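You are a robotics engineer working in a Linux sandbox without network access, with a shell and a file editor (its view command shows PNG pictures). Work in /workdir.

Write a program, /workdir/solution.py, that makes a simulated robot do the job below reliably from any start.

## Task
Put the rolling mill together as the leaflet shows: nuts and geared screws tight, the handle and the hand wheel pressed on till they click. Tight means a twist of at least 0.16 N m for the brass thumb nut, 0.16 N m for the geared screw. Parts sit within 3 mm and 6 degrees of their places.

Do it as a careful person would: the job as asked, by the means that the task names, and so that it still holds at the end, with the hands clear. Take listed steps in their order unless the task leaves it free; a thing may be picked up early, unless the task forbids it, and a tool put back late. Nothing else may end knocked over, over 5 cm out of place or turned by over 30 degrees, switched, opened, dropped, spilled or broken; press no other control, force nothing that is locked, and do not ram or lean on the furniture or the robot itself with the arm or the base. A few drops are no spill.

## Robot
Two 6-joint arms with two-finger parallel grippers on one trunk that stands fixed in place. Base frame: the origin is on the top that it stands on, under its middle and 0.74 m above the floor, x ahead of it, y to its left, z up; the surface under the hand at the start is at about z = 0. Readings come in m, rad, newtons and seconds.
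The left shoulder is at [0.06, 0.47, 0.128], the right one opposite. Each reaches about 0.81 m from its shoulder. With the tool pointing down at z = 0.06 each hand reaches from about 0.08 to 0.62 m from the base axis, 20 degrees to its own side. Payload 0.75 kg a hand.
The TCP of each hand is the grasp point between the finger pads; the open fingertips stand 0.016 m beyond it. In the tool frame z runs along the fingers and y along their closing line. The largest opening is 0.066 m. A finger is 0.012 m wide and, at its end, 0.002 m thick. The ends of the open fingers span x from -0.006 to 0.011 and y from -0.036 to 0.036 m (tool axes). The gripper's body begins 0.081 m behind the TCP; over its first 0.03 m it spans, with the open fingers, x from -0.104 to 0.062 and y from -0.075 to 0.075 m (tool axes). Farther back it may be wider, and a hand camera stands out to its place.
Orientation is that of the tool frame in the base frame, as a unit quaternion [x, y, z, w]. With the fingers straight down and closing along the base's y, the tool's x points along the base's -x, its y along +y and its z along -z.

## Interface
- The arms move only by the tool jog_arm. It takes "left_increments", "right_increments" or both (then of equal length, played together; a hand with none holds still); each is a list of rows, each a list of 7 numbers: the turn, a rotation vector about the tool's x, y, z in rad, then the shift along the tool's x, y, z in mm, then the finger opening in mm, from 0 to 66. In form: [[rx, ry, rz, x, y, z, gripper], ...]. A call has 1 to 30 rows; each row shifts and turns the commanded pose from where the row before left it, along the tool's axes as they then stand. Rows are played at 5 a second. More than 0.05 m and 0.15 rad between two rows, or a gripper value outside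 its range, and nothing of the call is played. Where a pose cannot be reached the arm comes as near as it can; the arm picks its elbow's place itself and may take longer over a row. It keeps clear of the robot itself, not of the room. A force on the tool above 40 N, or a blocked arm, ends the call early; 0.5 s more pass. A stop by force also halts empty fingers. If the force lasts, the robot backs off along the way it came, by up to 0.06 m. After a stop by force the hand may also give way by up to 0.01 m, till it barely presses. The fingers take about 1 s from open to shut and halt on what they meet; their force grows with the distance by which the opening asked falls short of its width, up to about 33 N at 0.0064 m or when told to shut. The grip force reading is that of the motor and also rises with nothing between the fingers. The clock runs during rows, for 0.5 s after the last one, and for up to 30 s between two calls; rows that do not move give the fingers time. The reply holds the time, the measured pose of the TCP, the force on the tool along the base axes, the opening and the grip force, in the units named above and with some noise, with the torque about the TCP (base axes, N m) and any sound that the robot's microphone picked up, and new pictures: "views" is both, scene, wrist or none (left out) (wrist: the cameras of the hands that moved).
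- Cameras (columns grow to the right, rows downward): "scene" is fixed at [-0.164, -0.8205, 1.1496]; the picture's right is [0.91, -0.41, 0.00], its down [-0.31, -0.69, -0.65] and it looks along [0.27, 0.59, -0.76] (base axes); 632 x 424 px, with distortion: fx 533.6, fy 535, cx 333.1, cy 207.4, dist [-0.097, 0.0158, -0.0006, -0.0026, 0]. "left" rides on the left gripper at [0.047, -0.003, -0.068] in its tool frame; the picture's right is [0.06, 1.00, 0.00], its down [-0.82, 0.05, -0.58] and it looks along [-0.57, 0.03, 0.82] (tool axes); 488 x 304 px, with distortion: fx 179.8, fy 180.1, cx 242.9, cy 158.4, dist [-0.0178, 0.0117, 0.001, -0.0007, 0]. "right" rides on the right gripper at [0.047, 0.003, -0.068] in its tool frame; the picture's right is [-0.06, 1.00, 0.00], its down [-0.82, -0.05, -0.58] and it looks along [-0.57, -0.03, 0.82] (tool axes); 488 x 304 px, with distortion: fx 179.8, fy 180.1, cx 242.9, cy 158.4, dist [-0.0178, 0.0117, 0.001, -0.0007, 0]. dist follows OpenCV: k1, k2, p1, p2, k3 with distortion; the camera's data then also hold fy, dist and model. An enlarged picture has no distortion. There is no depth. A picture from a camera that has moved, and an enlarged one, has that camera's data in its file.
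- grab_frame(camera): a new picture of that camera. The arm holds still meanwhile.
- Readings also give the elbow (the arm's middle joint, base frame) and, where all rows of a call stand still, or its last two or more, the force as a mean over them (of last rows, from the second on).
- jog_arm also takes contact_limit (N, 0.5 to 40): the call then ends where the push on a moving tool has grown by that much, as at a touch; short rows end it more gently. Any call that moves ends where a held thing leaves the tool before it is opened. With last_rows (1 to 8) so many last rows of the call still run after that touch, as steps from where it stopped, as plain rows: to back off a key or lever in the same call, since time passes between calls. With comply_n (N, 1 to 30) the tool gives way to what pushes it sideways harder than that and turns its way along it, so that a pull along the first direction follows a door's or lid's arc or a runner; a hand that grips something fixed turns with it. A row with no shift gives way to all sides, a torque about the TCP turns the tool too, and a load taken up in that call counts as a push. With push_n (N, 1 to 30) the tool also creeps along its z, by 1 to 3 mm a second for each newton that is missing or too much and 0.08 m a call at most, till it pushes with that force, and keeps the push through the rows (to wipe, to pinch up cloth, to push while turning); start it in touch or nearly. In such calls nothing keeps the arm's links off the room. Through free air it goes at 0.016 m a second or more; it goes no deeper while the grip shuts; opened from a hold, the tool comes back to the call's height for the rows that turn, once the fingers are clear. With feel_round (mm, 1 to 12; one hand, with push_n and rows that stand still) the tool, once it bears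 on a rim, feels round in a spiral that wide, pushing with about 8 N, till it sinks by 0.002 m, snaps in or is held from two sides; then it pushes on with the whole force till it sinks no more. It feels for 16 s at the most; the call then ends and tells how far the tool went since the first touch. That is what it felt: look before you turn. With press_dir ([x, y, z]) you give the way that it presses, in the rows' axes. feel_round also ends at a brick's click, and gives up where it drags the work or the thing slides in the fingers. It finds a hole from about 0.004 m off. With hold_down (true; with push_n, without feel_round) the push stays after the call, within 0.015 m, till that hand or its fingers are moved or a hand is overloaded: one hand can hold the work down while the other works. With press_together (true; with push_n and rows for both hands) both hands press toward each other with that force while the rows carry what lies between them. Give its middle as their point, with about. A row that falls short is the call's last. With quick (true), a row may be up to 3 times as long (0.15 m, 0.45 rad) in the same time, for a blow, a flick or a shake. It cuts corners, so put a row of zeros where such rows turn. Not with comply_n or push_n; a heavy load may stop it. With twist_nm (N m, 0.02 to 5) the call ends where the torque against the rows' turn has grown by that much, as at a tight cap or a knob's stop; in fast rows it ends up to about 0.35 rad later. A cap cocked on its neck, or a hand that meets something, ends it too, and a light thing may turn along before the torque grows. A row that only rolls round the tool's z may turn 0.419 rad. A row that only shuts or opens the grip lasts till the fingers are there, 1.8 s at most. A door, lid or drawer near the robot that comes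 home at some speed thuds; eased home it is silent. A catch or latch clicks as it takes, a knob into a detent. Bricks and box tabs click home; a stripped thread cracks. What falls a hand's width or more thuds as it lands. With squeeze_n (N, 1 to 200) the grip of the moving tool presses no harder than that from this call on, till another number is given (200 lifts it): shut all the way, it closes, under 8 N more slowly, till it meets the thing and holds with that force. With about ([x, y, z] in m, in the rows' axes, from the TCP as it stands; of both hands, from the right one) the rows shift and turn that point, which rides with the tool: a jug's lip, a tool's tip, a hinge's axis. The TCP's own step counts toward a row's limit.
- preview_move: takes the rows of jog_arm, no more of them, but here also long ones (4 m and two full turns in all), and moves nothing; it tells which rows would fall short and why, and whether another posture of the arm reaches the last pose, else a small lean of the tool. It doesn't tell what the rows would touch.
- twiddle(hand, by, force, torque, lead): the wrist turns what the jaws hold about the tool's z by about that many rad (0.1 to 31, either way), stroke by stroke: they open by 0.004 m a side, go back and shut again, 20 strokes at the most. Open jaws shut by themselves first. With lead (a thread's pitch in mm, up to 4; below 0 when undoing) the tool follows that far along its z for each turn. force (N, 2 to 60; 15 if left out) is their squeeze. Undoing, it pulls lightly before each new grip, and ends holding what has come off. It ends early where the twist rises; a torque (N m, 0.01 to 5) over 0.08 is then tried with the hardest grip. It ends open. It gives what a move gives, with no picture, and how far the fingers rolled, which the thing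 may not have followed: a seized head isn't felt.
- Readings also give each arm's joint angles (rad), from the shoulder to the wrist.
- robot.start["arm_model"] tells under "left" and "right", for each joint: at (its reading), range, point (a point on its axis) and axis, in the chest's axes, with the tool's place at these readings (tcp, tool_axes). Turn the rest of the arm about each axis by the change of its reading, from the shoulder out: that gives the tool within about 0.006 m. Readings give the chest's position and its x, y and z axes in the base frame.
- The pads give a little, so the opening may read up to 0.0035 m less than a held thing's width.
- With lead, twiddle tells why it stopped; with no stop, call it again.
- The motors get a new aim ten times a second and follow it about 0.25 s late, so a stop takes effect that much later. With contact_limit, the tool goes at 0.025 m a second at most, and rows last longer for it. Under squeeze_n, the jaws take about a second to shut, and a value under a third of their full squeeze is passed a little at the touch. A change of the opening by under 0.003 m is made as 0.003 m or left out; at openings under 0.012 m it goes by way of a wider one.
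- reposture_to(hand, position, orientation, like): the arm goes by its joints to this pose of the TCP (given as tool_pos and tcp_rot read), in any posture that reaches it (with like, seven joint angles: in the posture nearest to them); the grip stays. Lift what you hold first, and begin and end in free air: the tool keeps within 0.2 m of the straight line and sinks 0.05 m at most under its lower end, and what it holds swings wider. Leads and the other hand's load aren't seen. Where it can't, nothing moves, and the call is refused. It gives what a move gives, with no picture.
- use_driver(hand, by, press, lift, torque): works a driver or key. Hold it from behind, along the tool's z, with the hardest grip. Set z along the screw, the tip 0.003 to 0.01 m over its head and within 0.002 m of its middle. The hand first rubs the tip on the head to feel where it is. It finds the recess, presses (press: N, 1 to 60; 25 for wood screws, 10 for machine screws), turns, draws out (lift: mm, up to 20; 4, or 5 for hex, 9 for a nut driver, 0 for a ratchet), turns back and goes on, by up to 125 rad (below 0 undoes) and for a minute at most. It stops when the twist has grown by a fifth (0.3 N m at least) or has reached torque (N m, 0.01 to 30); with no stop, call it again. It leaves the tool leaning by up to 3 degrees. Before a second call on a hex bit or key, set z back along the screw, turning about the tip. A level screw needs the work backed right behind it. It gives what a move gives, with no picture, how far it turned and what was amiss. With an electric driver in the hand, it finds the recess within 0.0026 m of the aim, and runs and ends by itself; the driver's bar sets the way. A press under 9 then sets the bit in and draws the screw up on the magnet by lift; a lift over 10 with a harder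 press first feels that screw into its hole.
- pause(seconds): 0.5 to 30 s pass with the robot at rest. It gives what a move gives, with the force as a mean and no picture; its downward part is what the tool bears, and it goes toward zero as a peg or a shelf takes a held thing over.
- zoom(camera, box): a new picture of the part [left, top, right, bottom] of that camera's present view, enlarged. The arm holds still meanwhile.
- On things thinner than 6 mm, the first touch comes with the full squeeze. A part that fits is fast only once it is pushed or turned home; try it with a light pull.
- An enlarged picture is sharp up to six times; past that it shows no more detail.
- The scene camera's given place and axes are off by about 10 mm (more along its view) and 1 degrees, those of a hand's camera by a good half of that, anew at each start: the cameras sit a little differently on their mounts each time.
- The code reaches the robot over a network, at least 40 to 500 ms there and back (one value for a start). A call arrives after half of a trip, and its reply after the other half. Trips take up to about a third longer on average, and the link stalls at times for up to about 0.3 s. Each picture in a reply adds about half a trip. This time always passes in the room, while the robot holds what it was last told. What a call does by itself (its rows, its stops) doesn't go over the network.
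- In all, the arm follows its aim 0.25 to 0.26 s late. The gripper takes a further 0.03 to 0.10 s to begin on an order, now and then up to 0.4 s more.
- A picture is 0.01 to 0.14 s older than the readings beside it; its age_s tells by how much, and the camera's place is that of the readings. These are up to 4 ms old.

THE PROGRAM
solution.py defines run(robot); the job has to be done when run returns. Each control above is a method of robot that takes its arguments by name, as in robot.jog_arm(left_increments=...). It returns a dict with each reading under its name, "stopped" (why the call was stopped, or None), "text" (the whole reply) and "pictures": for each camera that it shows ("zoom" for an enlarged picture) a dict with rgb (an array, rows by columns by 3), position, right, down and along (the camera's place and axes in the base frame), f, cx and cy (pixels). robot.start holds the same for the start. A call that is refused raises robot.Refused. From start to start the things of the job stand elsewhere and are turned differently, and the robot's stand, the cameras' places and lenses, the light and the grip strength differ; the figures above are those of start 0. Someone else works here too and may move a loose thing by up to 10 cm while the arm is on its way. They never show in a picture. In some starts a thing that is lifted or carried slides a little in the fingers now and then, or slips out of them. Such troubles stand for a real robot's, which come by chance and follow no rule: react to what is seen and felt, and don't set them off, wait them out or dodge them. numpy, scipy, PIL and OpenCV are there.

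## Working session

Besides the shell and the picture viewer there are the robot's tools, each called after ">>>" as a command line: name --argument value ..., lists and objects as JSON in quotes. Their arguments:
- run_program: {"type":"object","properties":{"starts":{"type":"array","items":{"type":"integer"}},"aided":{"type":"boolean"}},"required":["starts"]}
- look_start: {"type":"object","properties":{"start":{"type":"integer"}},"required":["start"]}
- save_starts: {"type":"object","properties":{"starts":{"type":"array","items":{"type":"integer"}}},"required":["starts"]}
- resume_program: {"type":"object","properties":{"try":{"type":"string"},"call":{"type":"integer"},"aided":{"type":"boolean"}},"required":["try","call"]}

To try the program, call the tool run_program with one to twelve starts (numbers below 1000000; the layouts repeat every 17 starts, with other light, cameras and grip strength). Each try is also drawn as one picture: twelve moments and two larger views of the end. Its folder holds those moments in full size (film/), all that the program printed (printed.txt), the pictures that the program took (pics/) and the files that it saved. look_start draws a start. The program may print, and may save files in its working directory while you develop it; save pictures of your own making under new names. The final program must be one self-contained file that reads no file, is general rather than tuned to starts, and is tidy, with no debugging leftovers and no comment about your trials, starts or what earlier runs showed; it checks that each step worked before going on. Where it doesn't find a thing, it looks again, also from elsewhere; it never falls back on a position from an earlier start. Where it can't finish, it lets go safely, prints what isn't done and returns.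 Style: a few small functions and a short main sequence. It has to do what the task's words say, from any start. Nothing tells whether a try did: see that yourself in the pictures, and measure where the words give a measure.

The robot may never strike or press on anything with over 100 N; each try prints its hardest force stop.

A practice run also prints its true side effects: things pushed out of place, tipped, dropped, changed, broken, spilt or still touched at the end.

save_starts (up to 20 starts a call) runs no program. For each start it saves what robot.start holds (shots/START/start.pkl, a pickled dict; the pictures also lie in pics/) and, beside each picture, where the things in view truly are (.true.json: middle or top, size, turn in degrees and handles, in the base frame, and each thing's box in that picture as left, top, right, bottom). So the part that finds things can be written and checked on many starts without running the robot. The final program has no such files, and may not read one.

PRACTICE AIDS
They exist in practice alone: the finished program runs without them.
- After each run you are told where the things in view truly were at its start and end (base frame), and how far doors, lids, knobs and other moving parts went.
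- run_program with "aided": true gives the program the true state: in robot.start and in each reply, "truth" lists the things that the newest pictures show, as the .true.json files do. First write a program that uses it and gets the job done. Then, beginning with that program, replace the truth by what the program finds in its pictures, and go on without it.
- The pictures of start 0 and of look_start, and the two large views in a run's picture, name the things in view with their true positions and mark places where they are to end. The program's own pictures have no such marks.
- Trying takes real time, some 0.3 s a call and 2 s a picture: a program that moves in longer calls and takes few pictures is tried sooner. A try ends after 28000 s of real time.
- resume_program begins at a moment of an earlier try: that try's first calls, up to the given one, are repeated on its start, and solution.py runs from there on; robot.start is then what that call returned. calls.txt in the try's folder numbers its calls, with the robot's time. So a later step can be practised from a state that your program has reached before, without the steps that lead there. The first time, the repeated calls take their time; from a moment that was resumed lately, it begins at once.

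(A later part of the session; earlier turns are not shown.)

```bash
cd /workdir/dev; cat calib.py survey.py sight.py
```

```text
# ---------------------------------------------------------------- calibration on the fingers and on the mill's frame

def spread(mm, degrees):
    """The covariance of a step; each argument is one number or three."""
    return np.diag(np.r_[np.broadcast_to(mm, 3), np.radians(np.broadcast_to(degrees, 3))] ** 2.0)


def carry(covariance, T):
    """The covariance of a step that is given in other axes, which stand at T in the present ones."""
    A = np.zeros((6, 6))
    A[:3, :3] = A[3:, 3:] = T[:3, :3]
    A[:3, 3:] = np.cross(T[:3, 3], T[:3, :3], axis=0)
    return A @ covariance @ A.T


class Calibration:
    """A Kalman filter over both arms' errors and the frame's place (x, y, heading)."""

    def __init__(self, arms):
        self.arms, self.state = arms, np.zeros(27)
        arm = np.r_[np.radians([1.5, 0.8, 0.8, 3, 2, 3.5]), 5, 5, 9, np.radians([0.6, 0.6, 0.6])]
        self.covariance = np.diag(np.r_[arm, arm, 100, 100, 1] ** 2)

    def block(self, arm):
        return slice(0, 12) if arm.side == 1 else slice(12, 24)

    @property
    def frame(self):
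        return shift(*self.state[24:26]) @ spin(Z, np.degrees(self.state[26]))

    def begin(self, frame):
        self.state[24:] = *frame[:2, 3], np.arctan2(frame[1, 0], frame[0, 0])

    def predict(self, arm, state, on_frame):
        """How the camera would see the frame, or else the hand."""
        errors = state[self.block(arm)]
        seen = inv(MOUNTS[arm.side] @ nudge(errors[6:]))
        if on_frame:
            seen = seen @ inv(forward(arm.q + errors[:6], arm.side)[0]) @ shift(*state[24:26]) @ spin(Z, np.degrees(state[26]))
        return seen

    def slope(self, arm, state, on_frame):
        back = inv(self.predict(arm, state, on_frame))
        D = np.array([back @ self.predict(arm, state + 1e-5 * e, on_frame) for e in np.eye(27)])
        return np.c_[D[:, :3, 3], D[:, 2, 1], D[:, 0, 2], D[:, 1, 0]].T / 1e-5

    def expect(self, arm, on_frame):
        """The pose in which the camera should see it, and the covariance of that."""
        seen, H = self.predict(arm, self.state, on_frame), self.slope(arm, self.state, on_frame)
        return seen, H @ self.covariance @ H.T + self.noise(seen, on_frame)

    def noise(self, seen, on_frame):
        return carry(spread(0.5, 0.12) if on_frame else spread(0.1, 0.03), inv(seen))

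    def learn(self, arm, seen, info, on_frame):
        noise = np.linalg.inv(2 * info + 1e-6 * np.eye(6)) + self.noise(seen, on_frame)
        state = self.state
        for _ in range(3):
            H = self.slope(arm, state, on_frame)
            gain = self.covariance @ H.T @ np.linalg.inv(H @ self.covariance @ H.T + noise)
            state = self.state + gain @ (step_of(inv(self.predict(arm, state, on_frame)) @ seen) + H @ (state - self.state))
        self.state, self.covariance = state, self.covariance - gain @ H @ self.covariance
        for each in self.arms:
            each.errors = state[self.block(each)]


def match(view, shape, poses, reach, others=(), scale=None):
    """Slide the shape over the picture from each of the poses; (score, pose) for each, the best first."""
    found = []
    for seen in poses:
        points, tangents = view.edges(shape, seen, others, most=80)
        if len(points) >= 12:
            scale = scale or max(1, int(np.ptp(view.project(apply(seen, points)), axis=0).max() / 55))
            found.append(view.slide(points, tangents, seen, reach, scale))
    return sorted(found, key=lambda each: -each[0])


def calibrate_camera(calibration, arm):
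    """Find where the camera sits from pictures of the fingers at two openings."""
    for opening in (OPEN, 30.0):
        arm.grip(opening, rest=2)
        view, fingers = arm.zoom([124, 76, 364, 226]), finger_shape(arm.width)
        fingers.solids = []
        seen, covariance = calibration.expect(arm, False)
        poses = [shift(z=z) @ seen for z in range(-24, 25, 3)] if opening == OPEN else [seen]
        fits = [view.fit(fingers, start, covariance, reaches=(12, 8, 4, 2.5), prior=seen)
                for _, start in match(view, fingers, poses, 90 if opening == OPEN else 6, scale=3)[:4]]
        seen, info, share = max(fits, key=lambda fit: fit[2])
        if share > 0.5:
            calibration.learn(arm, seen, info, False)
    arm.opening = OPEN


def look_poses(arm, point, distance, headings=range(-180, 180, 15), slopes=(0, 15, 30, 45), row=75):
    """Reachable tool poses from which the point shows above the fingers, the view leaning by one of the slopes."""
    ray = arm.mount[:3, :3] @ unit([0, (row - 158) / 180, 1])
    hand = spin(Y, np.degrees(np.arctan2(-ray[0], ray[2]))) @ pose(-arm.mount[:3, 3] - distance * ray)
    poses = np.array([pose(point) @ spin(Z, heading) @ spin(Y, -slope) @ DOWN @ hand for slope in slopes for heading in headings])
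    return poses[arm.reaches(poses)]


# ---------------------------------------------------------------- finding things in pictures from above

class Survey:
    """The edges of several pictures, laid over each other at any height above the table. Rows run along x.
    What the `hiding` things cover is left out, and so are the edges of the `explained` ones."""
    CORNER, CELL, SIZE = np.array([-60.0, -640.0]), 2.0, (400, 660)

    def __init__(self, views, hiding, explained=()):
        self.layers, self.levels = [], {}
        for view in views:
            ground = apply(inv(view.camera), self.grid(2))
            pixels = view.project(ground).astype(np.float32)
            flat = View(dict(rgb=cv2.remap(view.rgb, pixels, None, cv2.INTER_LINEAR, borderMode=cv2.BORDER_REFLECT), f=1, cx=0, cy=0))
            coarse = apply(inv(view.camera), self.grid(0.25))
            free = view.shows(coarse)
            for shape, seen in view.blockers(hiding):
                free[free] = ~shape.hides(apply(inv(seen), coarse[free]), inv(seen)[:3, 3])
            free = cv2.resize(cv2.erode(free.astype(np.float32), np.ones((3, 3))), self.SIZE[::-1])
            eye, unknown = view.camera[:3, 3], np.ones(self.SIZE, np.float32)
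            for thing in explained:
                points = apply(thing.pose, view.edges(thing.kind.look, inv(view.camera) @ thing.pose, most=1000)[0]) - eye
                cells = ((eye - points * eye[2] / points[:, 2:])[:, :2] - self.CORNER) / self.CELL
                unknown[tuple(np.clip(cells, 0, np.array(self.SIZE) - 1).astype(int).T)] = 0
            free *= cv2.erode(unknown, np.ones((3, 3)))
            maps = np.dstack([*flat.edge_maps(2, floor=40.0), np.ones(self.SIZE)]) * free[..., None]
            self.layers.append((eye, np.split((255 * maps).astype(np.uint8), 3, axis=2)))

    @classmethod
    def grid(cls, fine=1):
        """Points of the table top, `fine` of them to a cell."""
        x, y = (cls.CORNER[k] + (np.arange(int(cls.SIZE[k] * fine)) + 0.5) * cls.CELL / fine for k in (0, 1))
        return np.dstack(np.broadcast_arrays(x[:, None], y[None, :], 0.0))

    def level(self, z):
        if z not in self.levels:
            total = np.zeros((*self.SIZE, 9), np.uint16)
            for eye, maps in self.layers:
                k, (row, column) = 1 - z / eye[2], (eye[:2] - self.CORNER) / self.CELL - 0.5
                M = np.array([[k, 0, column * (1 - k)], [0, k, row * (1 - k)]])
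                total += np.dstack([cv2.warpAffine(np.ascontiguousarray(part), M, self.SIZE[::-1]) for part in maps])
            count = total[..., 8:] / np.float32(255)
            self.levels[z] = np.ascontiguousarray(np.moveaxis(((total[..., :8] + 4) / (count + 0.15)).astype(np.uint8), 2, 0))
        return self.levels[z]

    def score(self, points, tangents):
        """For each cell, how well these edges are met when they are shifted there: those along their main direction
        and those across it, so that a long line counts for little."""
        totals, (n, m) = np.zeros((2, *self.SIZE), np.uint16), self.SIZE
        angles = np.arctan2(tangents[:, 1], -tangents[:, 0])
        across = np.cos(2 * angles - np.angle(np.exp(2j * angles).sum())) < 0
        across = across.astype(int) if across.mean() > 0.05 else np.arange(len(angles)) % 2
        for (i, j, z), way, k in zip(np.round(points / [self.CELL, self.CELL, 4]).astype(int), np.round(angles * 8 / np.pi).astype(int), across):
            totals[k, max(0, -i):n - max(0, i), max(0, -j):m - max(0, j)] += \
                self.level(4 * z)[way % 8, max(0, i):n - max(0, -i), max(0, j):m - max(0, -j)]
        return cv2.sqrt(cv2.multiply(*totals, scale=1 / np.prod(np.bincount(across, minlength=2) + 1) / 255 ** 2, dtype=cv2.CV_32F))

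    def propose(self, kind, rest, count, free, headings, raised=None, most=60):
        """(score, pose) for the likeliest places of a kind in one rest, over the free cells; `raised` marks those on a board."""
        shape, eye = kind.rough, 5000 * rest[2, :3]
        points, tangents = shape.outline(eye)
        keep = np.flatnonzero(~shape.hides(points, eye) & (shape.depth(points + 2.5 * rest[2, :3]) < -0.4) &
                              (np.abs(tangents @ rest[2, :3]) < 0.6) & (apply(rest, points)[:, 2] < 120))
        keep = keep[np.linspace(0, len(keep) - 1, min(most, len(keep))).astype(int)]
        best, which, poses = np.zeros(self.SIZE, np.float32), np.zeros(self.SIZE, np.uint16), []
        for heading, z in itertools.product(headings, (0,) if raised is None else (0, BOARD)):
            poses.append(shift(z=z) @ spin(Z, heading) @ rest)
            score = self.score(apply(poses[-1], points[keep]), tangents[keep] @ poses[-1][:3, :3].T)
            better = (score > best) if raised is None else (score > best) & (raised == (z > 0))
            np.copyto(best, score, where=better)
            np.copyto(which, len(poses) - 1, where=better)
        best *= free
        apart = 13 if kind in PARTS else 101
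        peaks = np.argwhere((best == cv2.dilate(best, np.ones((apart, apart)))) & (best > 0.12))
        peaks = peaks[np.argsort(-best[tuple(peaks.T)])[:count]]
        return [(best[i, j], shift(*self.CORNER + (np.array([i, j]) + 0.5) * self.CELL) @ poses[which[i, j]]) for i, j in peaks]


def lying(kind, T, mm, degrees):
    """The covariance, in the thing's axes, of a pose that is this unsure along and about the table's axes."""
    return carry(spread(mm, degrees), inv(T) @ pose(apply(T, kind.shape.ball[0])))


def weigh(kind, T, covariance, views, hiding, most=4, reach=6):
    """Fit a thing to the views that show it best. It keeps the share of its edges that they all bear out, and the evidence."""
    thing, shown = Thing(kind, T), []
    for view in views:
        seen = inv(view.camera) @ T
        if view.shows(apply(seen, kind.shape.skin[::4])).mean() > 0.2:
            others = view.blockers(hiding)
            shown.append((len(view.edges(kind.look, seen, others, 5000)[0]) * kind.look.pitch + 1, view, inv(view.camera), others))
    shown = sorted(shown, key=lambda each: -each[0])[:most]
    if sum(view.has_colour(kind, back @ T, others) for _, view, back, others in shown) < max(len(shown) / 3, 1):
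        return thing
    for allowed, reaches in ((covariance, (reach, reach * 0.6, 2.5)), (lying(kind, T, 1.0, 1.0), (2.5, 2.5))):
        T, stiff, pull, shares = thing.pose, np.linalg.inv(allowed), np.zeros(6), []
        for _, view, back, others in shown:
            got, info, share = view.fit(kind.look, back @ T, allowed, others, reaches)
            weight = share ** 2 * np.linalg.inv(np.linalg.inv(info + 1e-6 * np.eye(6)) + lying(kind, T, 1.0, 0.4))
            stiff, pull = stiff + weight, pull + weight @ step_of(inv(back @ T) @ got)
            shares.append(share)
        thing.pose = T @ nudge(np.linalg.solve(stiff, pull))
        thing.share = np.average(shares, weights=[each[0] ** 2 * (share + 0.01) for each, share in zip(shown, shares)])
        thing.evidence = (thing.share - 0.42) * np.sqrt(shown[0][0])
        if thing.share < 0.42:
            break
    return thing


def on_board(boards, points):
    return np.any([(np.abs(apply(inv(board.pose), points)[..., :2]) < 135).all(-1) for board in boards], axis=0)


def settled(kind, T, boards):
    """(pose, covariance) for the ways in which a thing may rest about there: flat, or leaning on a board's edge."""
    middle = apply(T, kind.shape.ball[0])
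    flat = shift(z=BOARD * on_board(boards, middle) - apply(T, kind.shape.points)[:, 2].min()) @ T
    ways = [(flat, lying(kind, flat, (3, 3, 0.8), (1, 1, 6)))]
    for board in boards:
        local = apply(inv(board.pose), middle)
        axis = int(abs(local[1]) > abs(local[0]))
        if -4 < abs(local[axis]) - 135 < 0.8 * kind.shape.ball[1] and abs(local[1 - axis]) < 150:
            along = np.cross(Z, board.pose[:3, axis] * np.sign(local[axis]))
            for lean in (12, 20, 28):
                T = pose(middle) @ spin(along, lean) @ pose(-middle) @ flat
                T = shift(z=-apply(T, kind.shape.points)[:, 2].min()) @ T
                ways.append((T, lying(kind, T, (3, 3, 1.5), (4, 4, 6))))
    return [(T @ spin(Z, phase), covariance) for T, covariance in ways for phase in kind.phases]


def clash(part, other):
    """Whether a part would take up the same room as another thing."""
    T, shape = inv(other.pose) @ part.pose, part.kind.shape
    return other.kind.shape.depth(apply(T, 0.7 * shape.skin + 0.3 * shape.ball[0])).max() > 0.5 or other.kind.shape.gap(shape, T) < -4


def find_fixtures(views, frame):
    """The two boards, the leaflet, and the y of the wall's foot."""
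    survey, found = Survey(views, [frame]), []
    x, y, _ = np.moveaxis(survey.grid(), 2, 0)
    for kind, free, turn in ((ROLLER_BOARD, abs(y) < 520, 180), (PARTS_BOARD, abs(y) < 520, 180), (LEAFLET, (x > 450) & (abs(y) < 250), 21)):
        poses = survey.propose(kind, kind.rests[0], 4, free, np.arange(-turn, turn, 1.5), most=200)
        found.append(max((weigh(kind, T, lying(kind, T, (3, 3, 0.5), (0.3, 0.3, 1.5)), views, [frame], 5) for _, T in poses),
                         key=lambda thing: thing.evidence))
    line = (survey.level(0)[0] * (y > 560))[(x[:, 0] > 200) & (x[:, 0] < 640)].mean(0) / 255
    return found, y[0, line.argmax()] if line.max() > 0.15 else NEAREST_WALL


def coloured(kind, proposals, views, hiding):
    """The proposed poses, the likeliest first and twenty at most for one spot, at which the views show the kind's colour."""
    spots, sights = np.zeros((0, 2)), [(view, inv(view.camera), view.blockers(hiding)) for view in views]
    for _, T in sorted(proposals, key=lambda each: -each[0]):
        middle = apply(T, kind.shape.ball[0])[:2]
        if (np.linalg.norm(spots - middle, axis=1) < 20).sum() < 20:
            spots = np.vstack([spots, middle])
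            if sum(view.has_colour(kind, back @ T, others) for view, back, others in sights) > (len(views) > 4):
                yield T


def propped(kind, T, things):
    """The pose, raised till the part no longer sinks into any of the things."""
    near = [thing for thing in things if thing.kind.shape.gap(kind.shape, inv(thing.pose) @ T, 1) < 0]
    return next((shift(z=z) @ T for z in range(0, 21, 2)
                 if all(thing.kind.shape.gap(kind.shape, inv(thing.pose) @ shift(z=z) @ T, 1) > -2.5 for thing in near)), T)


class Finder:
    """Finds the wanted parts (a list of kinds) among the known things. Where a sighting has come to nothing before,
    it has to be the clearer."""

    def __init__(self, views, wanted, known, boards, doubted):
        self.views, self.wanted, self.known, self.boards, self.doubted, self.found = views, list(wanted), known, boards, doubted, []
        self.tall = [thing for thing in known if thing.kind in (FRAME, LEAFLET, GUARD, ROBOT, WALL)]

    def take(self, candidates, solid, least=0.52):
        for thing in sorted(candidates, key=lambda each: -each.evidence):
            doubts = sum(other.kind is thing.kind and np.linalg.norm(other.middle - thing.middle) < 12 for other in self.doubted)
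            if thing.share > least + 0.09 * doubts and thing.kind in self.wanted and not any(clash(thing, other) for other in solid + self.found):
                self.wanted.remove(thing.kind)
                self.found.append(thing)

    def free(self):
        """The cells of a survey that lie on the table and over which no part is known."""
        x, y, _ = np.moveaxis(Survey.grid(), 2, 0)
        free = ((x < 660) & (y > -545) & (y < NEAREST_WALL + 20)).astype(np.uint8)
        for thing in self.known + self.found:
            if thing.kind in PARTS:
                cells = (apply(thing.pose, thing.kind.shape.skin)[:, :2] - Survey.CORNER) / Survey.CELL
                cv2.fillConvexPoly(free, cv2.convexHull(cells[:, ::-1].astype(np.int32)), 0)
        return free

    def in_holders(self):
        places = [(kind, board.pose @ place @ spin(Z, phase)) for board in self.boards for holder, kind, place in HOLDERS
                  if holder is board.kind and kind in self.wanted for phase in kind.phases]
        self.take([weigh(kind, T, lying(kind, T, (2, 2, 1), 2), self.views, self.tall) for kind, T in places],
                  [thing for thing in self.known if thing not in self.boards])

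    def at_rest(self):
        """Parts that lie level, or lean on a board's edge."""
        survey = Survey(self.views, self.tall)
        raised = on_board(self.boards, survey.grid())
        for family in ([BRIDGE], [GUARD], [PLAIN, GROOVED], [SHORT, TALL, GEAR], [BLACK, SCREW, HANDLE, WHEEL], [TABLE], [NUT], [WASHER]):
            candidates, free = [], self.free()
            for kind in (kind for kind in family if kind in self.wanted):
                for usual, rest in zip([1, 0, 0, 0], kind.rests):
                    proposals = survey.propose(kind, rest, 30, free, kind.headings(rest, 10), raised)
                    for T in itertools.islice(coloured(kind, proposals, self.views, self.tall), 5 if usual else 3):
                        for twin in twins(kind) if usual else (kind,):
                            for way in settled(twin, T, self.boards):
                                candidates.append(weigh(twin, *way, self.views, self.tall))
                                candidates[-1].evidence *= 1 if usual else 0.75
            self.take(candidates, self.known, 0.58)
        self.found = [self.tilted(thing) for thing in self.found]

    def tilted(self, thing):
        """A part that fits only roughly, or the same one leaning a little if that fits much better."""
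        kind, middle, others = thing.kind, pose(thing.middle), [other for other in self.known + self.found if other is not thing]
        if thing.share > 0.75 or kind in (PLAIN, GROOVED):
            return thing
        poses = [middle @ spin(spin(Z, way)[:3, 0], 16) @ inv(middle) @ thing.pose for way in range(0, 360, 45)]
        poses = [propped(kind, shift(z=-apply(T, kind.shape.points)[:, 2].min()) @ T, others) for T in poses]
        best = self.fitted(kind, poses, 2)[0]
        say('tilted', kind.name, thing.middle.round(), round(thing.share, 2), round(best.share, 2), round(angle(best.pose[:3, 2], Z)))
        return best if best.share > thing.share + 0.09 else thing

    def fitted(self, kind, poses, count):
        """Parts fitted from the best few of these rough poses, the best first."""
        rough = sorted((weigh(kind, T, lying(kind, T, 3, 7), self.views, self.tall, reach=8) for T in poses), key=lambda each: -each.evidence)
        return sorted((weigh(kind, thing.pose @ spin(Z, phase), lying(kind, thing.pose, 2, 4), self.views, self.tall)
                       for thing in rough[:count] for phase in kind.phases), key=lambda each: -each.evidence)

    def any_way_up(self):
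        """Parts that lie on the frame or are propped up on anything."""
        things, hiding = self.known + self.found, [thing for thing in self.tall if thing.kind is not FRAME]
        survey = Survey(self.views, hiding, [thing for thing in things if thing not in hiding])
        for kind in dict.fromkeys(self.wanted):
            free = self.free()
            proposals = [each for rest in kind.leanings() for each in survey.propose(kind, shift(z=4) @ rest, 12, free, kind.headings(rest, 15), most=40)]
            poses = [propped(kind, shift(z=-4) @ T, things) for T in itertools.islice(coloured(kind, proposals, self.views, self.tall), 100)]
            rough = self.fitted(kind, poses, 5)
            self.take(rough, self.known, 0.56)
            say('odd', kind.name, [(t.middle.round().tolist(), round(float(t.share), 2), round(angle(t.pose[:3, 2], Z))) for t in rough[:5]])


def find_parts(*arguments):
    finder = Finder(*arguments)
    for stage in (finder.in_holders, finder.at_rest, finder.any_way_up):
        if finder.wanted:
            stage()
    return finder.found


# ---------------------------------------------------------------- close looks

def refine(view, kind, start, prior, covariance, others, reaches):
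    """Fit a part. Its edges are chamfered, so its size in the picture tells its distance only roughly."""
    middle, radius = kind.look.ball
    ray = np.r_[(middle - inv(prior)[:3, 3]) * 0.3 / radius, 0, 0, 0]
    covariance = covariance + np.outer(ray, ray)
    got, info, share = view.fit(kind.look, start, covariance, others, reaches, prior)
    return got @ nudge(-ray * (ray @ np.linalg.solve(covariance, step_of(inv(prior) @ got)))), info, share


def track(view, kind, seen, covariance, others, reach):
    """Fit a thing that should show at about `seen`, give or take `reach` mm: (pose, information, share of edges met)."""
    pixels = view.f * reach / np.linalg.norm(apply(seen, kind.look.ball[0]))
    poses = [seen @ spin(Z, phase) for phase in kind.phases]
    starts = poses + [start for _, start in match(view, kind.look, poses, min(pixels, 120), others)[:2]]
    got, info, share = max((refine(view, kind, start, unspun(kind, start, seen, True), covariance, others, (10, 6, 4, 2.5))
                            for start in starts), key=lambda fit: fit[2])
    return unspun(kind, got, seen), info, share


def unspun(kind, T, like, back=False):
    """A round thing's pose T, turned about its axis to match another pose; with `back`, that one turned to match T."""
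    R = inv(T) @ like
    turn = 0 if kind.turn else np.degrees(np.arctan2(R[1, 0] - R[0, 1], R[0, 0] + R[1, 1]))
    return like @ spin(Z, -turn) if back else T @ spin(Z, turn)


def recognise(view, kinds, believed, hiding, boards, reach=22.0):
    """The best account of what lies where a thing is believed to be, over these kinds and all their rests."""
    camera, others, middle = view.camera, view.blockers(hiding), believed.middle
    seen, _, share = track(view, believed.kind, inv(camera) @ believed.pose, lying(believed.kind, believed.pose, (4, 4, 0.8), 3), others, 10)
    things = [appraised(view, believed.kind, seen, share, others, 1.1)] * bool(view.has_colour(believed.kind, seen, others))
    for kind in kinds:
        for usual, rest in zip([1, 0, 0, 0], kind.rests):
            ways = [settled(kind, shift(*middle[:2]) @ spin(Z, heading) @ rest, boards)[0][0] for heading in kind.headings(rest, 12)]
            pixels = view.f * reach / np.linalg.norm(middle - camera[:3, 3])
            for _, seen in match(view, kind.rough, [inv(camera) @ T for T in ways], pixels, others)[:3 if usual else 2]:
                wanted, ray = apply(ways[0], kind.shape.ball[0]), apply(camera @ seen, kind.shape.ball[0]) - camera[:3, 3]
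                T = shift(*camera[:3, 3] + ray * (wanted[2] - camera[2, 3]) / ray[2] - wanted) @ nearest(ways, camera @ seen)
                for T, covariance in settled(kind, T, boards):
                    if view.has_colour(kind, inv(camera) @ T, others):
                        seen, _, share = refine(view, kind, *[inv(camera) @ T] * 2, covariance + lying(kind, T, (1, 1, 0.5), (1, 1, 4)), others, (14, 9, 6, 4, 2.5))
                        things.append(appraised(view, kind, seen, share, others, 1 if usual else 0.85))
    best = max(things, key=lambda thing: thing.evidence, default=None)
    if best and best.kind is GUARD and best.pose[2, 2] > 0.8:
        best.pose = camera @ facing(view, inv(camera) @ best.pose, others)
    return best


def facing(view, seen, others):
    """The standing guard's pose, turned round if its colour fills that outline better: its edges hardly tell front from back."""
    poses = [seen, seen @ spin(Z, 180)]
    (red, _, blue), covers = view.colours(GUARD.shape, poses, others, 61)
    like, unlike = (np.abs(red - blue - np.median((red - blue)[where])) for where in (covers[0] & covers[1], ~covers[0] & ~covers[1]))
    say('  facing', [int(((like < unlike) == cover)[covers[0] != covers[1]].sum()) for cover in covers])
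    return poses[np.argmax([((like < unlike) == cover).sum() for cover in covers])]


def nearest(poses, T):
    return min(poses, key=lambda each: angle_between(each, T))


def appraised(view, kind, seen, share, others, favour):
    thing = Thing(kind, view.camera @ seen)
    thing.share, thing.evidence = share, favour * (share - 0.3) * (len(view.edges(kind.look, seen, others, 5000)[0]) * kind.look.pitch) ** 0.35
    return thing
```

```bash
cd /workdir/dev; cat grasp.py world.py steps.py start.py
```

```text
# ---------------------------------------------------------------- ways to hold a part

# where the fingers pinch: the point, the closing line, the width there and how far the fingertips go past the point
PINCHES = {
    SHORT: [((0, 0, 12), X, 29.2, 3), ((11.5, 0, 11), Y, 44, 4)],
    TALL: [((0, 0, 24), X, 29.2, 3), ((11.5, 0, 17.5), Y, 44, 4)],
    BLACK: [((0, 0, 14.5), X, 29.2, 3), ((11.5, 0, 9), Y, 44, 4)],
    PLAIN: [((0, 0, -6), X, 32, 6)],
    GROOVED: [((0, 0, -8), X, 32, 6)],
    TABLE: [((0, 0, 60), X, 53.6, 3), ((0, 9, 60), X, 53.6, 3), ((0, 0, 35), Y, 16, 4), ((0, 0, 35), X, 16, 4)],
    GUARD: [((0, 0, 90), Y, 44, 4), ((0, 0, 55), Y, 44, 4)],
    BRIDGE: [((0, 0, 20), X, 16.1, 6), ((0, 0, 20), Y, 16.1, 6)],
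    WASHER: [((0, 0, 1), X, 17.6, 2.5), ((0, 0, 1), X, 17.6, -2.5)],
    NUT: [((0, 0, 9.5), X, 21.6, 5)],
    SCREW: [((0, 0, 46.5), X, 46.6, 5.5)],
    GEAR: [((0, 0, 6.5), X, 46.6, 4), ((0, 0, 17.5), X, 17.6, 3.5)],
    HANDLE: [((0, 0, 5.5), X, 17, 4), ((0, 0, 19), Y, 17, 5), ((17, 0, 19), Z, 11.8, 3.5), ((-17, 0, 19), Z, 11.8, 3.5)],
    WHEEL: [((0, 0, 16), X, 55.6, 5)]}
REGRASP, RISKS = 3.0, {SCREW: 15, WASHER: 40, TABLE: 1.5, PLAIN: 15, GROOVED: 15, HANDLE: 3}  # the cost of setting a part down


class Grasp:
    """`tool` is the tool's pose in the part's axes; `slant` is the angle between the fingers and the part's axis.
    With a grasp that `grazes`, the fingertips go on down to the top on which the part lies."""

    def __init__(self, kind, pinch, rank, degrees, sign):
        point, closing, self.width, bite = pinch
        start = -Z if closing[2] == 0 else Y
        way = spin(closing, degrees)[:3, :3] @ start
        self.kind, self.slant = kind, angle(way, -Z)
        self.tool = pose(point, np.c_[np.cross(sign * closing, way), sign * closing, way]) @ shift(-1.2 if kind in (NUT, SCREW) else -2.5, 0, bite - 16)
        self.grazes = bite < 0
        self.cost = 0.3 * rank + self.grazes * (3 + abs(degrees) / 4) + 0.05 * max(0, -apply(inv(self.tool), kind.shape.ball[0])[0])

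    def possible(self):
        return hand_shape(round(self.width + 3)).gap(self.kind.shape, inv(self.tool), 2) > 0.3

    def discourage(self):
        """Make this grasp and those like it a little dearer, after it has failed."""
        for other in grasps(self.kind):
            other.cost += 0.8 * (other.width == self.width and angle_between(other.tool, self.tool) < 20)


@functools.lru_cache(None)
def grasps(kind):
    return [Grasp(kind, pinch, rank, degrees, sign) for rank, pinch in enumerate(PINCHES[kind])
            for degrees in np.arange(-180, 180, 7.5) for sign in ((1, -1) if kind.turn else (1,))]


@functools.lru_cache(None)
def symmetries(kind):
    turned = [spin(Z, degrees) for degrees in range(0, 360, kind.turn or 10)]
    middle = pose(kind.shape.ball[0] * Z)
    return np.array(turned + [T @ middle @ spin(X, 180) @ inv(middle) for T in turned if kind.flips])


class Place:
    """A pose at which a part is taken or let go. It leaves along `way`, must be reached at all these `heights`
    along it, and may be let go between the two heights of `drop`."""

    def __init__(self, cell, thing, where, way=Z, heights=(0, 35), drop=(0, 0), slant=180):
        self.cell, self.thing, self.way, self.heights, self.drop = cell, thing, way, heights, drop
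        self.pose, self.grasps, self.checked = where, grasps(thing.kind), {}
        self.tools = where @ symmetries(thing.kind) @ np.array([grasp.tool for grasp in self.grasps])[:, None]
        able = (self.tools[..., 2, 2] < 0.15) & np.array([grasp.slant <= slant for grasp in self.grasps])[:, None]
        able &= (self.tools[..., 2, :] @ HAND_CORNERS.T).min(-1) > 4
        self.costs = {arm: np.full(able.shape, np.inf) for arm in cell.arms}
        for arm in cell.arms:
            self.costs[arm][able] = np.max([arm.effort(pose(way * h) @ self.tools[able]) for h in heights], axis=0)

    def option(self, arm, g):
        """The cheapest free way to use a grasp here: (cost, tool pose, opening, height of letting go), or an endless cost."""
        if (arm, g) not in self.checked:
            costs, best = self.costs[arm][g], (np.inf,)
            for s in np.argsort(costs)[:24]:
                if costs[s] < best[0] - 0.3 and self.grasps[g].possible:
                    best = min(best, self.free(self.tools[g, s], self.grasps[g], costs[s]), key=lambda each: each[0])
            self.checked[arm, g] = best
        return self.checked[arm, g]

    def free(self, tool, grasp, cost):
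        room = lambda height, opening: self.cell.room(pose(self.way * height) @ tool, opening, skip=self.thing, most=8)
        for play in (16, 8):
            opening = min(grasp.width + play, OPEN)
            for height in np.unique(np.linspace(self.drop[0], self.drop[1], 4)) if room(self.drop[1], opening) > 1.5 else ():
                least = room(height, opening)
                if least > 1.5 and all(room(h, opening) > 2.5 for h in (height + 15, height + 30, self.heights[-1])):
                    return cost + (8 - least) / 6 + (height - self.drop[0]) / 8 + (16 - play) / 16, tool, opening, height
        return np.inf,

    def best_costs(self, arm):
        """For each grasp what it costs here, as far as that has been checked."""
        return np.array([self.checked.get((arm, g), (cost,))[0] for g, cost in enumerate(self.costs[arm].min(1))])


class Carry:
    """One hand takes a part at one place and lets it go at another; `take` and `put` are options of these places."""

    def __init__(self, source, target, arm, g):
        self.arm, self.grasp, self.g, self.source, self.target = arm, source.grasps[g], g, source, target
        self.put = target.option(arm, g)
        self.take = source.option(arm, g) if self.put[0] < np.inf else self.put
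        self.cost = self.take[0] + self.put[0] + self.grasp.cost


def bounds(source, target):
    """For each arm and grasp, what carrying a part between two places costs at least."""
    return np.array([source.best_costs(arm) + target.best_costs(arm) for arm in source.costs]) + [grasp.cost for grasp in source.grasps]


def direct(source, target, limit=np.inf):
    """The cheapest carry from one place to another that costs less than the limit, or None."""
    best, least = None, bounds(source, target)
    for n, g in zip(*np.unravel_index(np.argsort(least, axis=None), least.shape)):
        if least[n, g] >= limit - 0.3:
            break
        carry = Carry(source, target, source.cell.arms[n], g)
        if carry.cost < limit:
            best, limit = carry, carry.cost
    return best


def free_spots(cell, thing):
    """Places on the bare table with room for a part: some that both arms reach well and some near the part."""
    grid = np.array([(x, y, 5.0) for x in range(110, 490, 15) for y in range(-330, 340, 15)])
    room = np.min([-other.kind.shape.depth(apply(inv(other.pose), grid)) for other in cell.things
                   if other is not thing and other.seat is None], axis=0) - min(np.ptp(thing.kind.shape.bounds, axis=0).max() / 2, 70)
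    stretch = np.max([np.linalg.norm((grid - shoulder(side))[:, :2], axis=1) for side in (1, -1)], axis=0)
    spots = []
    for cost in [stretch] * 4 + [np.linalg.norm(grid - thing.middle, axis=1)] * 2:
        k = np.argmin(cost - 2 * np.minimum(room, 50) + 1e4 * (room < 12))
        spots += [grid[k, :2]] * bool(room[k] >= 12)
        room = np.where(np.linalg.norm(grid - grid[k], axis=1) < 40, 0, room)
    return spots


def plan(source, target):
    """The first carry on the cheapest way to the target: straight there, or by way of the table."""
    cell, thing, kind = source.cell, source.thing, source.thing.kind
    best = direct(source, target)
    limit = (best.cost if best else 60.0) - REGRASP
    if limit > 1:
        stops = [Place(cell, thing, shift(*spot) @ spin(Z, heading) @ rest) for spot in free_spots(cell, thing)
                 for rest in kind.rests for heading in kind.headings(rest, 30)]
        risk = {stop: RISKS.get(kind, 0) if stop.pose[2, 2] > 0.999 else 2 for stop in stops}
        for n in range(60):
            least = {stop: bounds(source, stop).min() + bounds(stop, target).min() + risk[stop] for stop in stops}
            stop = min(stops, key=least.get, default=None)
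            if stop is None or least[stop] > limit - 0.5 or best and n >= 10:
                break
            stops.remove(stop)
            there = direct(source, stop, limit)
            onward = there and direct(stop, target, limit - there.cost - risk[stop])
            if onward:
                best, limit = there, there.cost + onward.cost + risk[stop]
    return best


# ---------------------------------------------------------------- the work place

class Cell:
    """The arms and what is known of the things. `mill` is the frame together with the parts that are seated in it,
    and `doubted` are the sightings of parts that came to nothing."""

    def __init__(self, robot):
        self.arms = [Arm(robot, 'left'), Arm(robot, 'right')]
        self.calibration = Calibration(self.arms)
        self.things, self.boards, self.frame, self.mill = [Thing(ROBOT, np.eye(4)), Thing(WALL, np.eye(4))], [], None, FRAME
        self.doubted, self.surveys = [], 0
        self.place_wall(NEAREST_WALL)

    @property
    def clicked(self):
        return any(arm.clicked for arm in self.arms)

    def place_wall(self, y):
        self.things[1].pose, self.arms[0].rear = shift(y=y), y - shoulder(1)[1] - 60

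    def place_mill(self, where):
        self.frame.pose = where
        for thing in self.things:
            if thing.seat is not None:
                thing.pose = where @ thing.seat

    def rebuild_mill(self):
        shape = Shape(2.0).add(FRAME.shape, np.eye(4))
        for thing in self.things:
            if thing.seat is not None:
                shape.add(thing.kind.rough, thing.seat)
        self.mill = Kind('mill', shape, None, 360)

    def loose(self):
        """The things that are neither part of the mill nor in a hand."""
        return [thing for thing in self.things if thing.seat is None and thing.grip is None and thing is not self.frame]

    def missing(self):
        """The kinds of the parts whose places are not known."""
        return [kind for kind in PARTS for _ in range(kind.count - sum(thing.kind is kind for thing in self.things))]

    def near(self, point, skip=None, reach=60.0):
        """The things that are known to stand where they may hide something at this point."""
        return [thing for thing in self.things if thing is not skip and (thing.seat is not None or thing in (self.frame, *self.boards)) and
                np.linalg.norm(thing.middle - point) < thing.kind.shape.ball[1] + reach]

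    def room(self, tool, opening, skip=None, most=25.0, load=None):
        """How far the hand and its load stay from the table, from all things and from where the robot lets no finger go."""
        fingers = apply(tool, [(0, a * (opening / 2 + 10), -40) for a in (-1, 1)])
        for x, y, radius, top in ((0, 0, 88, 130), (60, 470, 141, 170), (60, -470, 141, 170)):
            most = min(most, np.maximum(np.hypot(*(fingers[:, :2] - (x, y)).T) - radius, fingers[:, 2] - top).min())
        for shape, T in [(hand_shape(round(opening)), tool)] + ([(load.kind.shape, tool @ load.grip)] if load else []):
            low, back = (shape.skin @ T[2, :3]).min() + T[2, 3], inv(T)
            most = min(most, low)
            for thing in self.things:
                if thing is not skip and thing.grip is None and thing.middle[2] + thing.kind.shape.ball[1] + most > low:
                    most = shape.gap(thing.kind.shape, back @ thing.pose, most)
        return most

    def route(self, arm, goal, level):
        """A way to the goal at this height, and by how much it comes too near to anything."""
        stations = [arm.tool] + [arm.eased(shift(z=level - T[2, 3]) @ T) for T in (arm.tool, goal) if T[2, 3] < level - 10] + [goal]
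        path = np.vstack([arm.sweep(a, b) for a, b in zip(stations, stations[1:])])
        tools = np.vstack([[arm.tool], forward(path + arm.errors[:6], arm.side)[0]])
        rooms = np.array([self.room(T, arm.width if arm.held else arm.opening, load=arm.held) for T in tools])
        needs = [rooms[k] - 2 + 0.25 * np.linalg.norm(tools[:, :3, 3] - tools[k, :3, 3], axis=1) for k in (0, -1)]
        return path, (np.minimum(np.minimum(*needs), 22) - rooms).max()

    def travel(self, arm, goal):
        """Go to a pose in free air, over whatever stands between, with the other arm out of the way."""
        for other in self.arms:
            if other is not arm and not other.parked:
                self.park(other)
        self.fly(arm, goal)

    def fly(self, arm, goal):
        far, best = np.linalg.norm(goal[:2, 3] - arm.tool[:2, 3]) > 60, (None, np.inf)
        for level in (130 * far, 180, 220, 260, 300, 350):
            best = min(best, self.route(arm, goal, level), key=lambda each: each[1])
            if best[1] <= 0:
                break
        arm.parked = False
        arm.follow(best[0])

    def park(self, arm):
        self.fly(arm, look_poses(arm, (260, 400 * arm.side, 0), 365, headings=(0,), slopes=(0, -10, 10))[0])
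        arm.parked = True

    def view_from_best(self, arm, thing, elsewhere=False):
        """Go to a pose nearby from which much of a thing shows, and its height too; if asked, from another side than now."""
        poses = look_poses(arm, thing.middle, 140 + thing.kind.shape.ball[1], range(-180, 180, 20), (35, 45, 55))
        costs = 0.1 * np.abs((arm.joints(poses) - arm.q) * [4, 4, 3, 1, 1, 0.6]).sum(1) + 0.03 * arm.effort(poses)
        if elsewhere:
            costs += np.linalg.norm((poses @ arm.mount - arm.camera)[:, :3, 3], axis=1) < 90
        best, others = (-np.inf, None), self.near(thing.middle, thing)
        for k in np.argsort(costs)[:30]:
            back = inv(poses[k] @ arm.mount)
            if 1 - costs[k] > best[0] and self.room(poses[k], arm.opening) > 15:
                hiding = [arm.fingers()] + [(other.kind.shape, back @ other.pose) for other in others]
                shown = [len(View.any().edges(thing.kind.rough, back @ thing.pose, each, 100)[0]) for each in (hiding, ())]
                best = max(best, (shown[0] / max(shown[1], 1) - costs[k], poses[k]), key=lambda each: each[0])
        if best[1] is not None:
            self.travel(arm, best[1])

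    def picture(self, arm, things, margin=8.0):
        """An enlarged picture of these things, with a margin in mm."""
        points = np.vstack([apply(inv(arm.mount) @ thing.grip if thing is arm.held else inv(arm.camera) @ thing.pose, thing.kind.shape.skin)
                            for thing in things])
        return arm.zoom_on(points, 3 + 180 * margin / points[:, 2].mean())

    def hand(self, arm):
        """What the hand hides from its camera."""
        return [arm.fingers()] + ([(arm.held.kind.shape, inv(arm.mount) @ arm.held.grip)] if arm.held else [])

    def see_mill(self, arm):
        """Measure where the mill stands as this arm sees it from here, looking wider if need be; whether it was found."""
        flat, back, others = flattened(self.frame.pose), inv(arm.camera), self.hand(arm)
        seen, _, share = track(self.picture(arm, [self.frame], 0), self.mill, back @ flat, spread((2.5, 2.5, 1.5), (0.4, 0.4, 1)), others, 10)
        if share < 0.4:
            view = arm.zoom([0, 0, 488, 304])
            starts = match(view, self.mill.shape, [back @ flat @ spin(Z, turn) for turn in range(-30, 31, 3)], 120, others, scale=2)
            priors = [back @ flattened(arm.camera @ view.fit(self.mill.shape, start, spread(15, 8), others)[0]) for _, start in starts[:5]]
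            seen, _, share = max((view.fit(self.mill.shape, prior, spread((4, 4, 1.5), (0.4, 0.4, 2)), others) for prior in priors),
                                 key=lambda fit: fit[2], default=(None, None, 0))
            say('  wide look', round(share, 2))
            share -= 0.15
        self.frame.share = share
        if share > 0.4:
            self.place_mill(arm.camera @ seen)
        return share > 0.4

    def see_load(self, arm):
        """Measure how the part sits in the fingers, in which it may have slid or swung; whether it was found."""
        thing, back, pinch = arm.held, inv(arm.mount), shift(2.5, 0, 12)
        view, down = self.picture(arm, [thing], 12), arm.tool[2, :3] * [-1, 0, -1]
        others = view.blockers(self.near(arm.tool[:3, 3], thing))
        for swings, slides, mm, least in (((0,), (0,), 2, 0.6), ((0, -9, 9, -20, 20, -35, 35), (0, 5, -5, 10), 3, 0.42)):
            covariance = carry(spread((mm, 0.5, mm), (2, 6, 2)), inv(thing.grip) @ pinch)
            guesses = [back @ pose(down * slide) @ pinch @ spin(Y, swing) @ inv(pinch) @ thing.grip for swing in swings for slide in slides]
            seen, _, thing.share = max((track(view, thing.kind, guess, covariance, others, 8) for guess in guesses),
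                                       key=lambda fit: fit[2] - np.linalg.norm(step_of(inv(fit[0]) @ back @ thing.grip) * [1, 1, 1, 50, 50, 50]) / 170)
            if thing.share > least:
                thing.grip = arm.mount @ seen
                return True
        return False

    def see_part(self, arm, thing, guesses, mm=(3, 3, 0.8)):
        """Measure a part that should be within a few `mm` of one of these poses; whether it is there."""
        view = self.picture(arm, [Thing(thing.kind, guess) for guess in guesses], 10)
        others = view.blockers(self.near(thing.middle, thing))
        fits = [track(view, thing.kind, inv(arm.camera) @ guess, lying(thing.kind, guess, mm, 3), others, 3 * max(mm[0], 1.2)) for guess in guesses]
        seen, _, thing.share = max(fits, key=lambda fit: fit[2])
        if len(guesses) > 1: say('     guesses', [(round(fit[2], 2), dif(guesses[0], arm.camera @ fit[0])[:3].tolist()) for fit in fits])
        if thing.share > 0.42:
            thing.pose = arm.camera @ seen
        return thing.share > 0.42


def flattened(T):
    """The pose stood flat on the table."""
    return shift(*T[:2, 3]) @ spin(Z, np.degrees(np.arctan2(T[1, 0], T[0, 0])))


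# ---------------------------------------------------------------- the leaflet

class Step:
    """A part and its seat in the frame's axes. It comes in along `way`, meets its first narrow place `entry` mm before
    the seat, may be let go between the two heights of `drop`, and stays at the height `rest` till it is screwed or pressed home.
    A block slides down its slot pressed `outward`, so as to pass the end of the roller."""

    def __init__(self, kind, seat, entry, drop=(0, 0), rest=0.0, way=Z, outward=0.0):
        self.kind, self.seat, self.entry, self.drop, self.rest, self.way, self.outward = kind, seat, entry, drop, rest, way, outward

    def place(self, cell, thing, where=None):
        """The seat as a place; or else the pose on the way there at which the part got stuck."""
        frame = cell.frame.pose
        way, heights = frame[:3, :3] @ self.way, (0, self.entry + 8)
        if where is None:
            return Place(cell, thing, frame @ self.seat, way, heights, self.drop, 30 if self.kind is NUT else 180)
        return Place(cell, thing, where, way, heights)

    def at(self, cell, seat, height):
        return cell.frame.pose @ pose(self.way * height) @ seat


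ENDS, LYING = (-1, 1), spin(Y, 90)
STEPS = [*[Step(SHORT, shift(48 * a, 0, 34), 84, (14, 23)) for a in ENDS],
         Step(PLAIN, shift(z=56.5) @ LYING, 17),
         *[Step(TALL, shift(48 * a, 0, 56), 62, (0, 6), outward=2.5 * a) for a in ENDS],
         Step(GROOVED, shift(z=90.3) @ LYING, 17),
         *[Step(BLACK, shift(48 * a, 0, 91), 27, (5, 8), outward=2.5 * a) for a in ENDS],
         Step(TABLE, shift(0, -42.2, 14), 14),
         Step(GUARD, shift(-75, 0, 14), 13),
         Step(BRIDGE, shift(z=118), 28),
         *[Step(WASHER, shift(48 * a, 26 * a, 128), 18, (3, 9)) for a in ENDS],
         *[Step(NUT, shift(48 * a, 26 * a, 130), 16, (7.5, 7.5), 7.4) for a in ENDS],
         *[Step(SCREW, shift(48 * a, 0, 110), 18, (9.5, 9.5), 9.3) for a in ENDS],
         Step(GEAR, shift(z=150), 10),
         Step(HANDLE, shift(z=170), 10, (4.5, 5.5), 1.2),
         Step(WHEEL, shift(69, 0, 56.5) @ LYING, 19.5, (3.5, 3.5), 2.6, way=X)]


# ---------------------------------------------------------------- getting to know the place

WIDE = [108, 0, 380, 169]


def look_at(cell, arm, point, distance, headings=(0,), slopes=(0, 5, 10, -10, 15, 20, 25, 30, 35, 40)):
    """A wide picture of the table round a point, from the first of these directions that is free; or None."""
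    for T in look_poses(arm, point, distance, headings, slopes):
        if cell.room(T, OPEN) > 15:
            arm.opening = OPEN
            cell.travel(arm, T)
            return arm.zoom(WIDE)
    return None


def blue_spot(view):
    """The point of the table at which the picture's largest blue patch lies, or None."""
    colour = np.log(cv2.GaussianBlur(view.rgb.astype(np.float32), (0, 0), 1.5) + 8)
    blue = colour[..., 2] - colour[..., 0]
    mask = cv2.morphologyEx((blue > np.median(blue) + 0.45).astype(np.uint8), cv2.MORPH_CLOSE, np.ones((5, 5)))
    count, _, stats, middles = cv2.connectedComponentsWithStats(mask)
    if count < 2:
        return None
    ray = view.camera[:3, :3] @ np.r_[(middles[1 + stats[1:, 4].argmax()] - view.centre) / view.f, 1]
    return view.camera[:3, 3] + ray * (30 - view.camera[2, 3]) / ray[2]


def find_frame(cell):
    """Look for the blue frame between the arms; gives the arm that found it."""
    for point, arm in itertools.product(((300, 20, 50), (300, 150, 50), (300, -110, 50), (180, 20, 50)), cell.arms):
        view = look_at(cell, arm, point, 340, (0, -30 * arm.side, -60 * arm.side), (10, 20, 30, 40))
        spot = view and blue_spot(view)
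        if spot is not None:
            poses = [inv(view.camera) @ shift(*spot[:2]) @ spin(Z, heading) for heading in range(0, 360, 4)]
            fits = [view.fit(FRAME.shape, seen, spread(10, 3), [arm.fingers()])
                    for _, seen in match(view, FRAME.shape, poses, 30, [arm.fingers()], scale=2)[:10]]
            seen, info, share = max(fits, key=lambda fit: fit[2], default=(None, None, 0))
            say('find', spot.round(), share)
            if share > 0.45:
                cell.calibration.begin(view.camera @ seen)
                cell.calibration.learn(arm, seen, info, True)
                return arm
    raise Mishap('the frame is not to be found')


def frame_look(cell, arm):
    """Learn from a picture of the bare frame; gives how much better its keys show as believed than turned round."""
    seen, covariance = cell.calibration.expect(arm, True)
    view, others = arm.zoom_on(apply(seen, FRAME.shape.skin), 12), [arm.fingers()]
    roll = min(12, 3 * np.degrees(np.sqrt(covariance[5, 5])))
    poses = [spin(unit(apply(seen, FRAME.shape.ball[0])), turn) @ seen for turn in np.linspace(-roll, roll, 1 + 2 * int(roll / 1.5))]
    got, info, share = max((view.fit(FRAME.shape, start, covariance, others, (12, 8, 4, 2.5), seen)
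                            for _, start in match(view, FRAME.shape, poses, view.f * 0.16, others)[:3]),
                           key=lambda fit: fit[2], default=(None, None, 0))
    if share < 0.4:
        say('frame look failed', share)
        return 0.0
    cell.calibration.learn(arm, got, info, True)
    keys = [view.fit(keys_shape(), T, spread(0.3, 0.1), others + [(FRAME.shape, T)], (2.5,))[2] for T in (got, got @ spin(Z, 180))]
    say(arm.name, 'frame', round(share, 2), dif(got, seen), np.round(keys, 2))
    return keys[0] - keys[1]


def calibrate_joints(cell, arm):
    """Look at the frame from postures that differ as much as they can."""
    done, vote = [arm.q], 0.0
    for _ in range(5):
        poses = [T for T in look_poses(arm, apply(cell.calibration.frame, (0, 0, 60)), 270, slopes=(10, 25, 40), row=85)
                 if abs(arm.joints(T)[5]) < 2.2 and cell.room(T, OPEN) > 10]
        unlike = np.min([np.linalg.norm((arm.joints(np.array(poses)) - q) * [2, 1, 1, 1, 1.5, 0.6], axis=1) for q in done], axis=0)
        cell.travel(arm, poses[unlike.argmax()])
        done.append(arm.q)
        vote += frame_look(cell, arm)
    if vote < 0:
        cell.calibration.state[26] += np.pi


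def overview(cell, turn=0):
    """Pictures from above of all the table that the arms reach; each turn takes them from other places."""
    dx, dy, heading = ((0, 0, 0), (40, 45, 25), (-25, -45, -25))[turn % 3]
    views = [look_at(cell, arm, (x + dx, y + dy, 0), 365, (heading * arm.side, 0, -30 * arm.side))
             for arm, columns in zip(cell.arms, ((70, 250, 430), (-50, -230, -410))) for y, way in zip(columns, (-1, 1, -1))
             for x in (90, 230, 370, 510)[::way]]
    return [view for view in views if view]


def start_up(cell):
    """Calibrate both arms and find all things."""
    unseen = Thing(UNSEEN, np.eye(4))
    cell.things.append(unseen)
    for arm in cell.arms:
        cell.park(arm)
        calibrate_camera(cell.calibration, arm)
    first = find_frame(cell)
    for arm in sorted(cell.arms, key=lambda each: each is not first):
        calibrate_joints(cell, arm)
    cell.frame = Thing(FRAME, cell.calibration.frame)
    views = overview(cell)
    fixtures, wall = find_fixtures(views, cell.frame)
    cell.place_wall(wall)
    say('wall', wall)
    cell.things.remove(unseen)
    cell.things, cell.boards = cell.things + [cell.frame] + fixtures, fixtures[:2]
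    cell.things += find_parts(views, cell.missing(), cell.things, cell.boards, ())
    say('world', [(t.kind.name, t.middle.round().tolist(), round(t.share, 2)) for t in cell.things], 'missing', [k.name for k in cell.missing()])


def look_round(cell, point, turn):
    """Two pictures of the table round a point; each turn takes them from other sides."""
    arm = cell.arms[int(point[1] < 0)]
    sides = (((0, (0, 10, 20, 30, 40)), (-70, (20, 30, 40))), ((60, (15, 25, 35)), (-120, (15, 25, 35))))[turn]
    views = [look_at(cell, arm, (*point[:2], 0), 290, np.array([0, -30, 30, -60, 60]) + heading * arm.side, slopes) for heading, slopes in sides]
    return [view for view in views if view]


def survey_anew(cell, turn):
    """Look over all the table and find the loose parts afresh; those that do not show are kept as they were known."""
    views, old = overview(cell, turn), [thing for thing in cell.loose() if thing.kind in PARTS and not thing.sure]
    cell.things = [thing for thing in cell.things if thing not in old]
    found = find_parts(views, cell.missing(), cell.things, cell.boards, cell.doubted)
    cell.things += found
    for thing in old:
        if thing.kind in cell.missing() and all(np.linalg.norm(thing.middle - other.middle) > 15 for other in found):
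            cell.things.append(thing)
    say('survey', turn, [(t.kind.name, t.middle.round().tolist(), round(t.share, 2), round(angle(t.pose[:3, 2], Z))) for t in found], 'missing', [k.name for k in cell.missing()])


def search(cell, kind, point):
    """Look for a part of this kind: near the point where one was lost, then all over the table."""
    known, views = sum(thing.kind is kind for thing in cell.things), []
    for turn in range(2 * (point is None), 4):
        if turn < 2:
            views += look_round(cell, point, turn)
            found = find_parts(views, [kind], cell.things, cell.boards, cell.doubted)
            cell.things += found
            say('search', turn, [(t.kind.name, t.middle.round().tolist(), round(t.share, 2), round(angle(t.pose[:3, 2], Z))) for t in found])
        else:
            cell.surveys += 1
            survey_anew(cell, cell.surveys)
        if sum(thing.kind is kind for thing in cell.things) > (known if turn < 2 else sum(each.kind is kind and each.seat is not None for each in cell.things)):
            return
```

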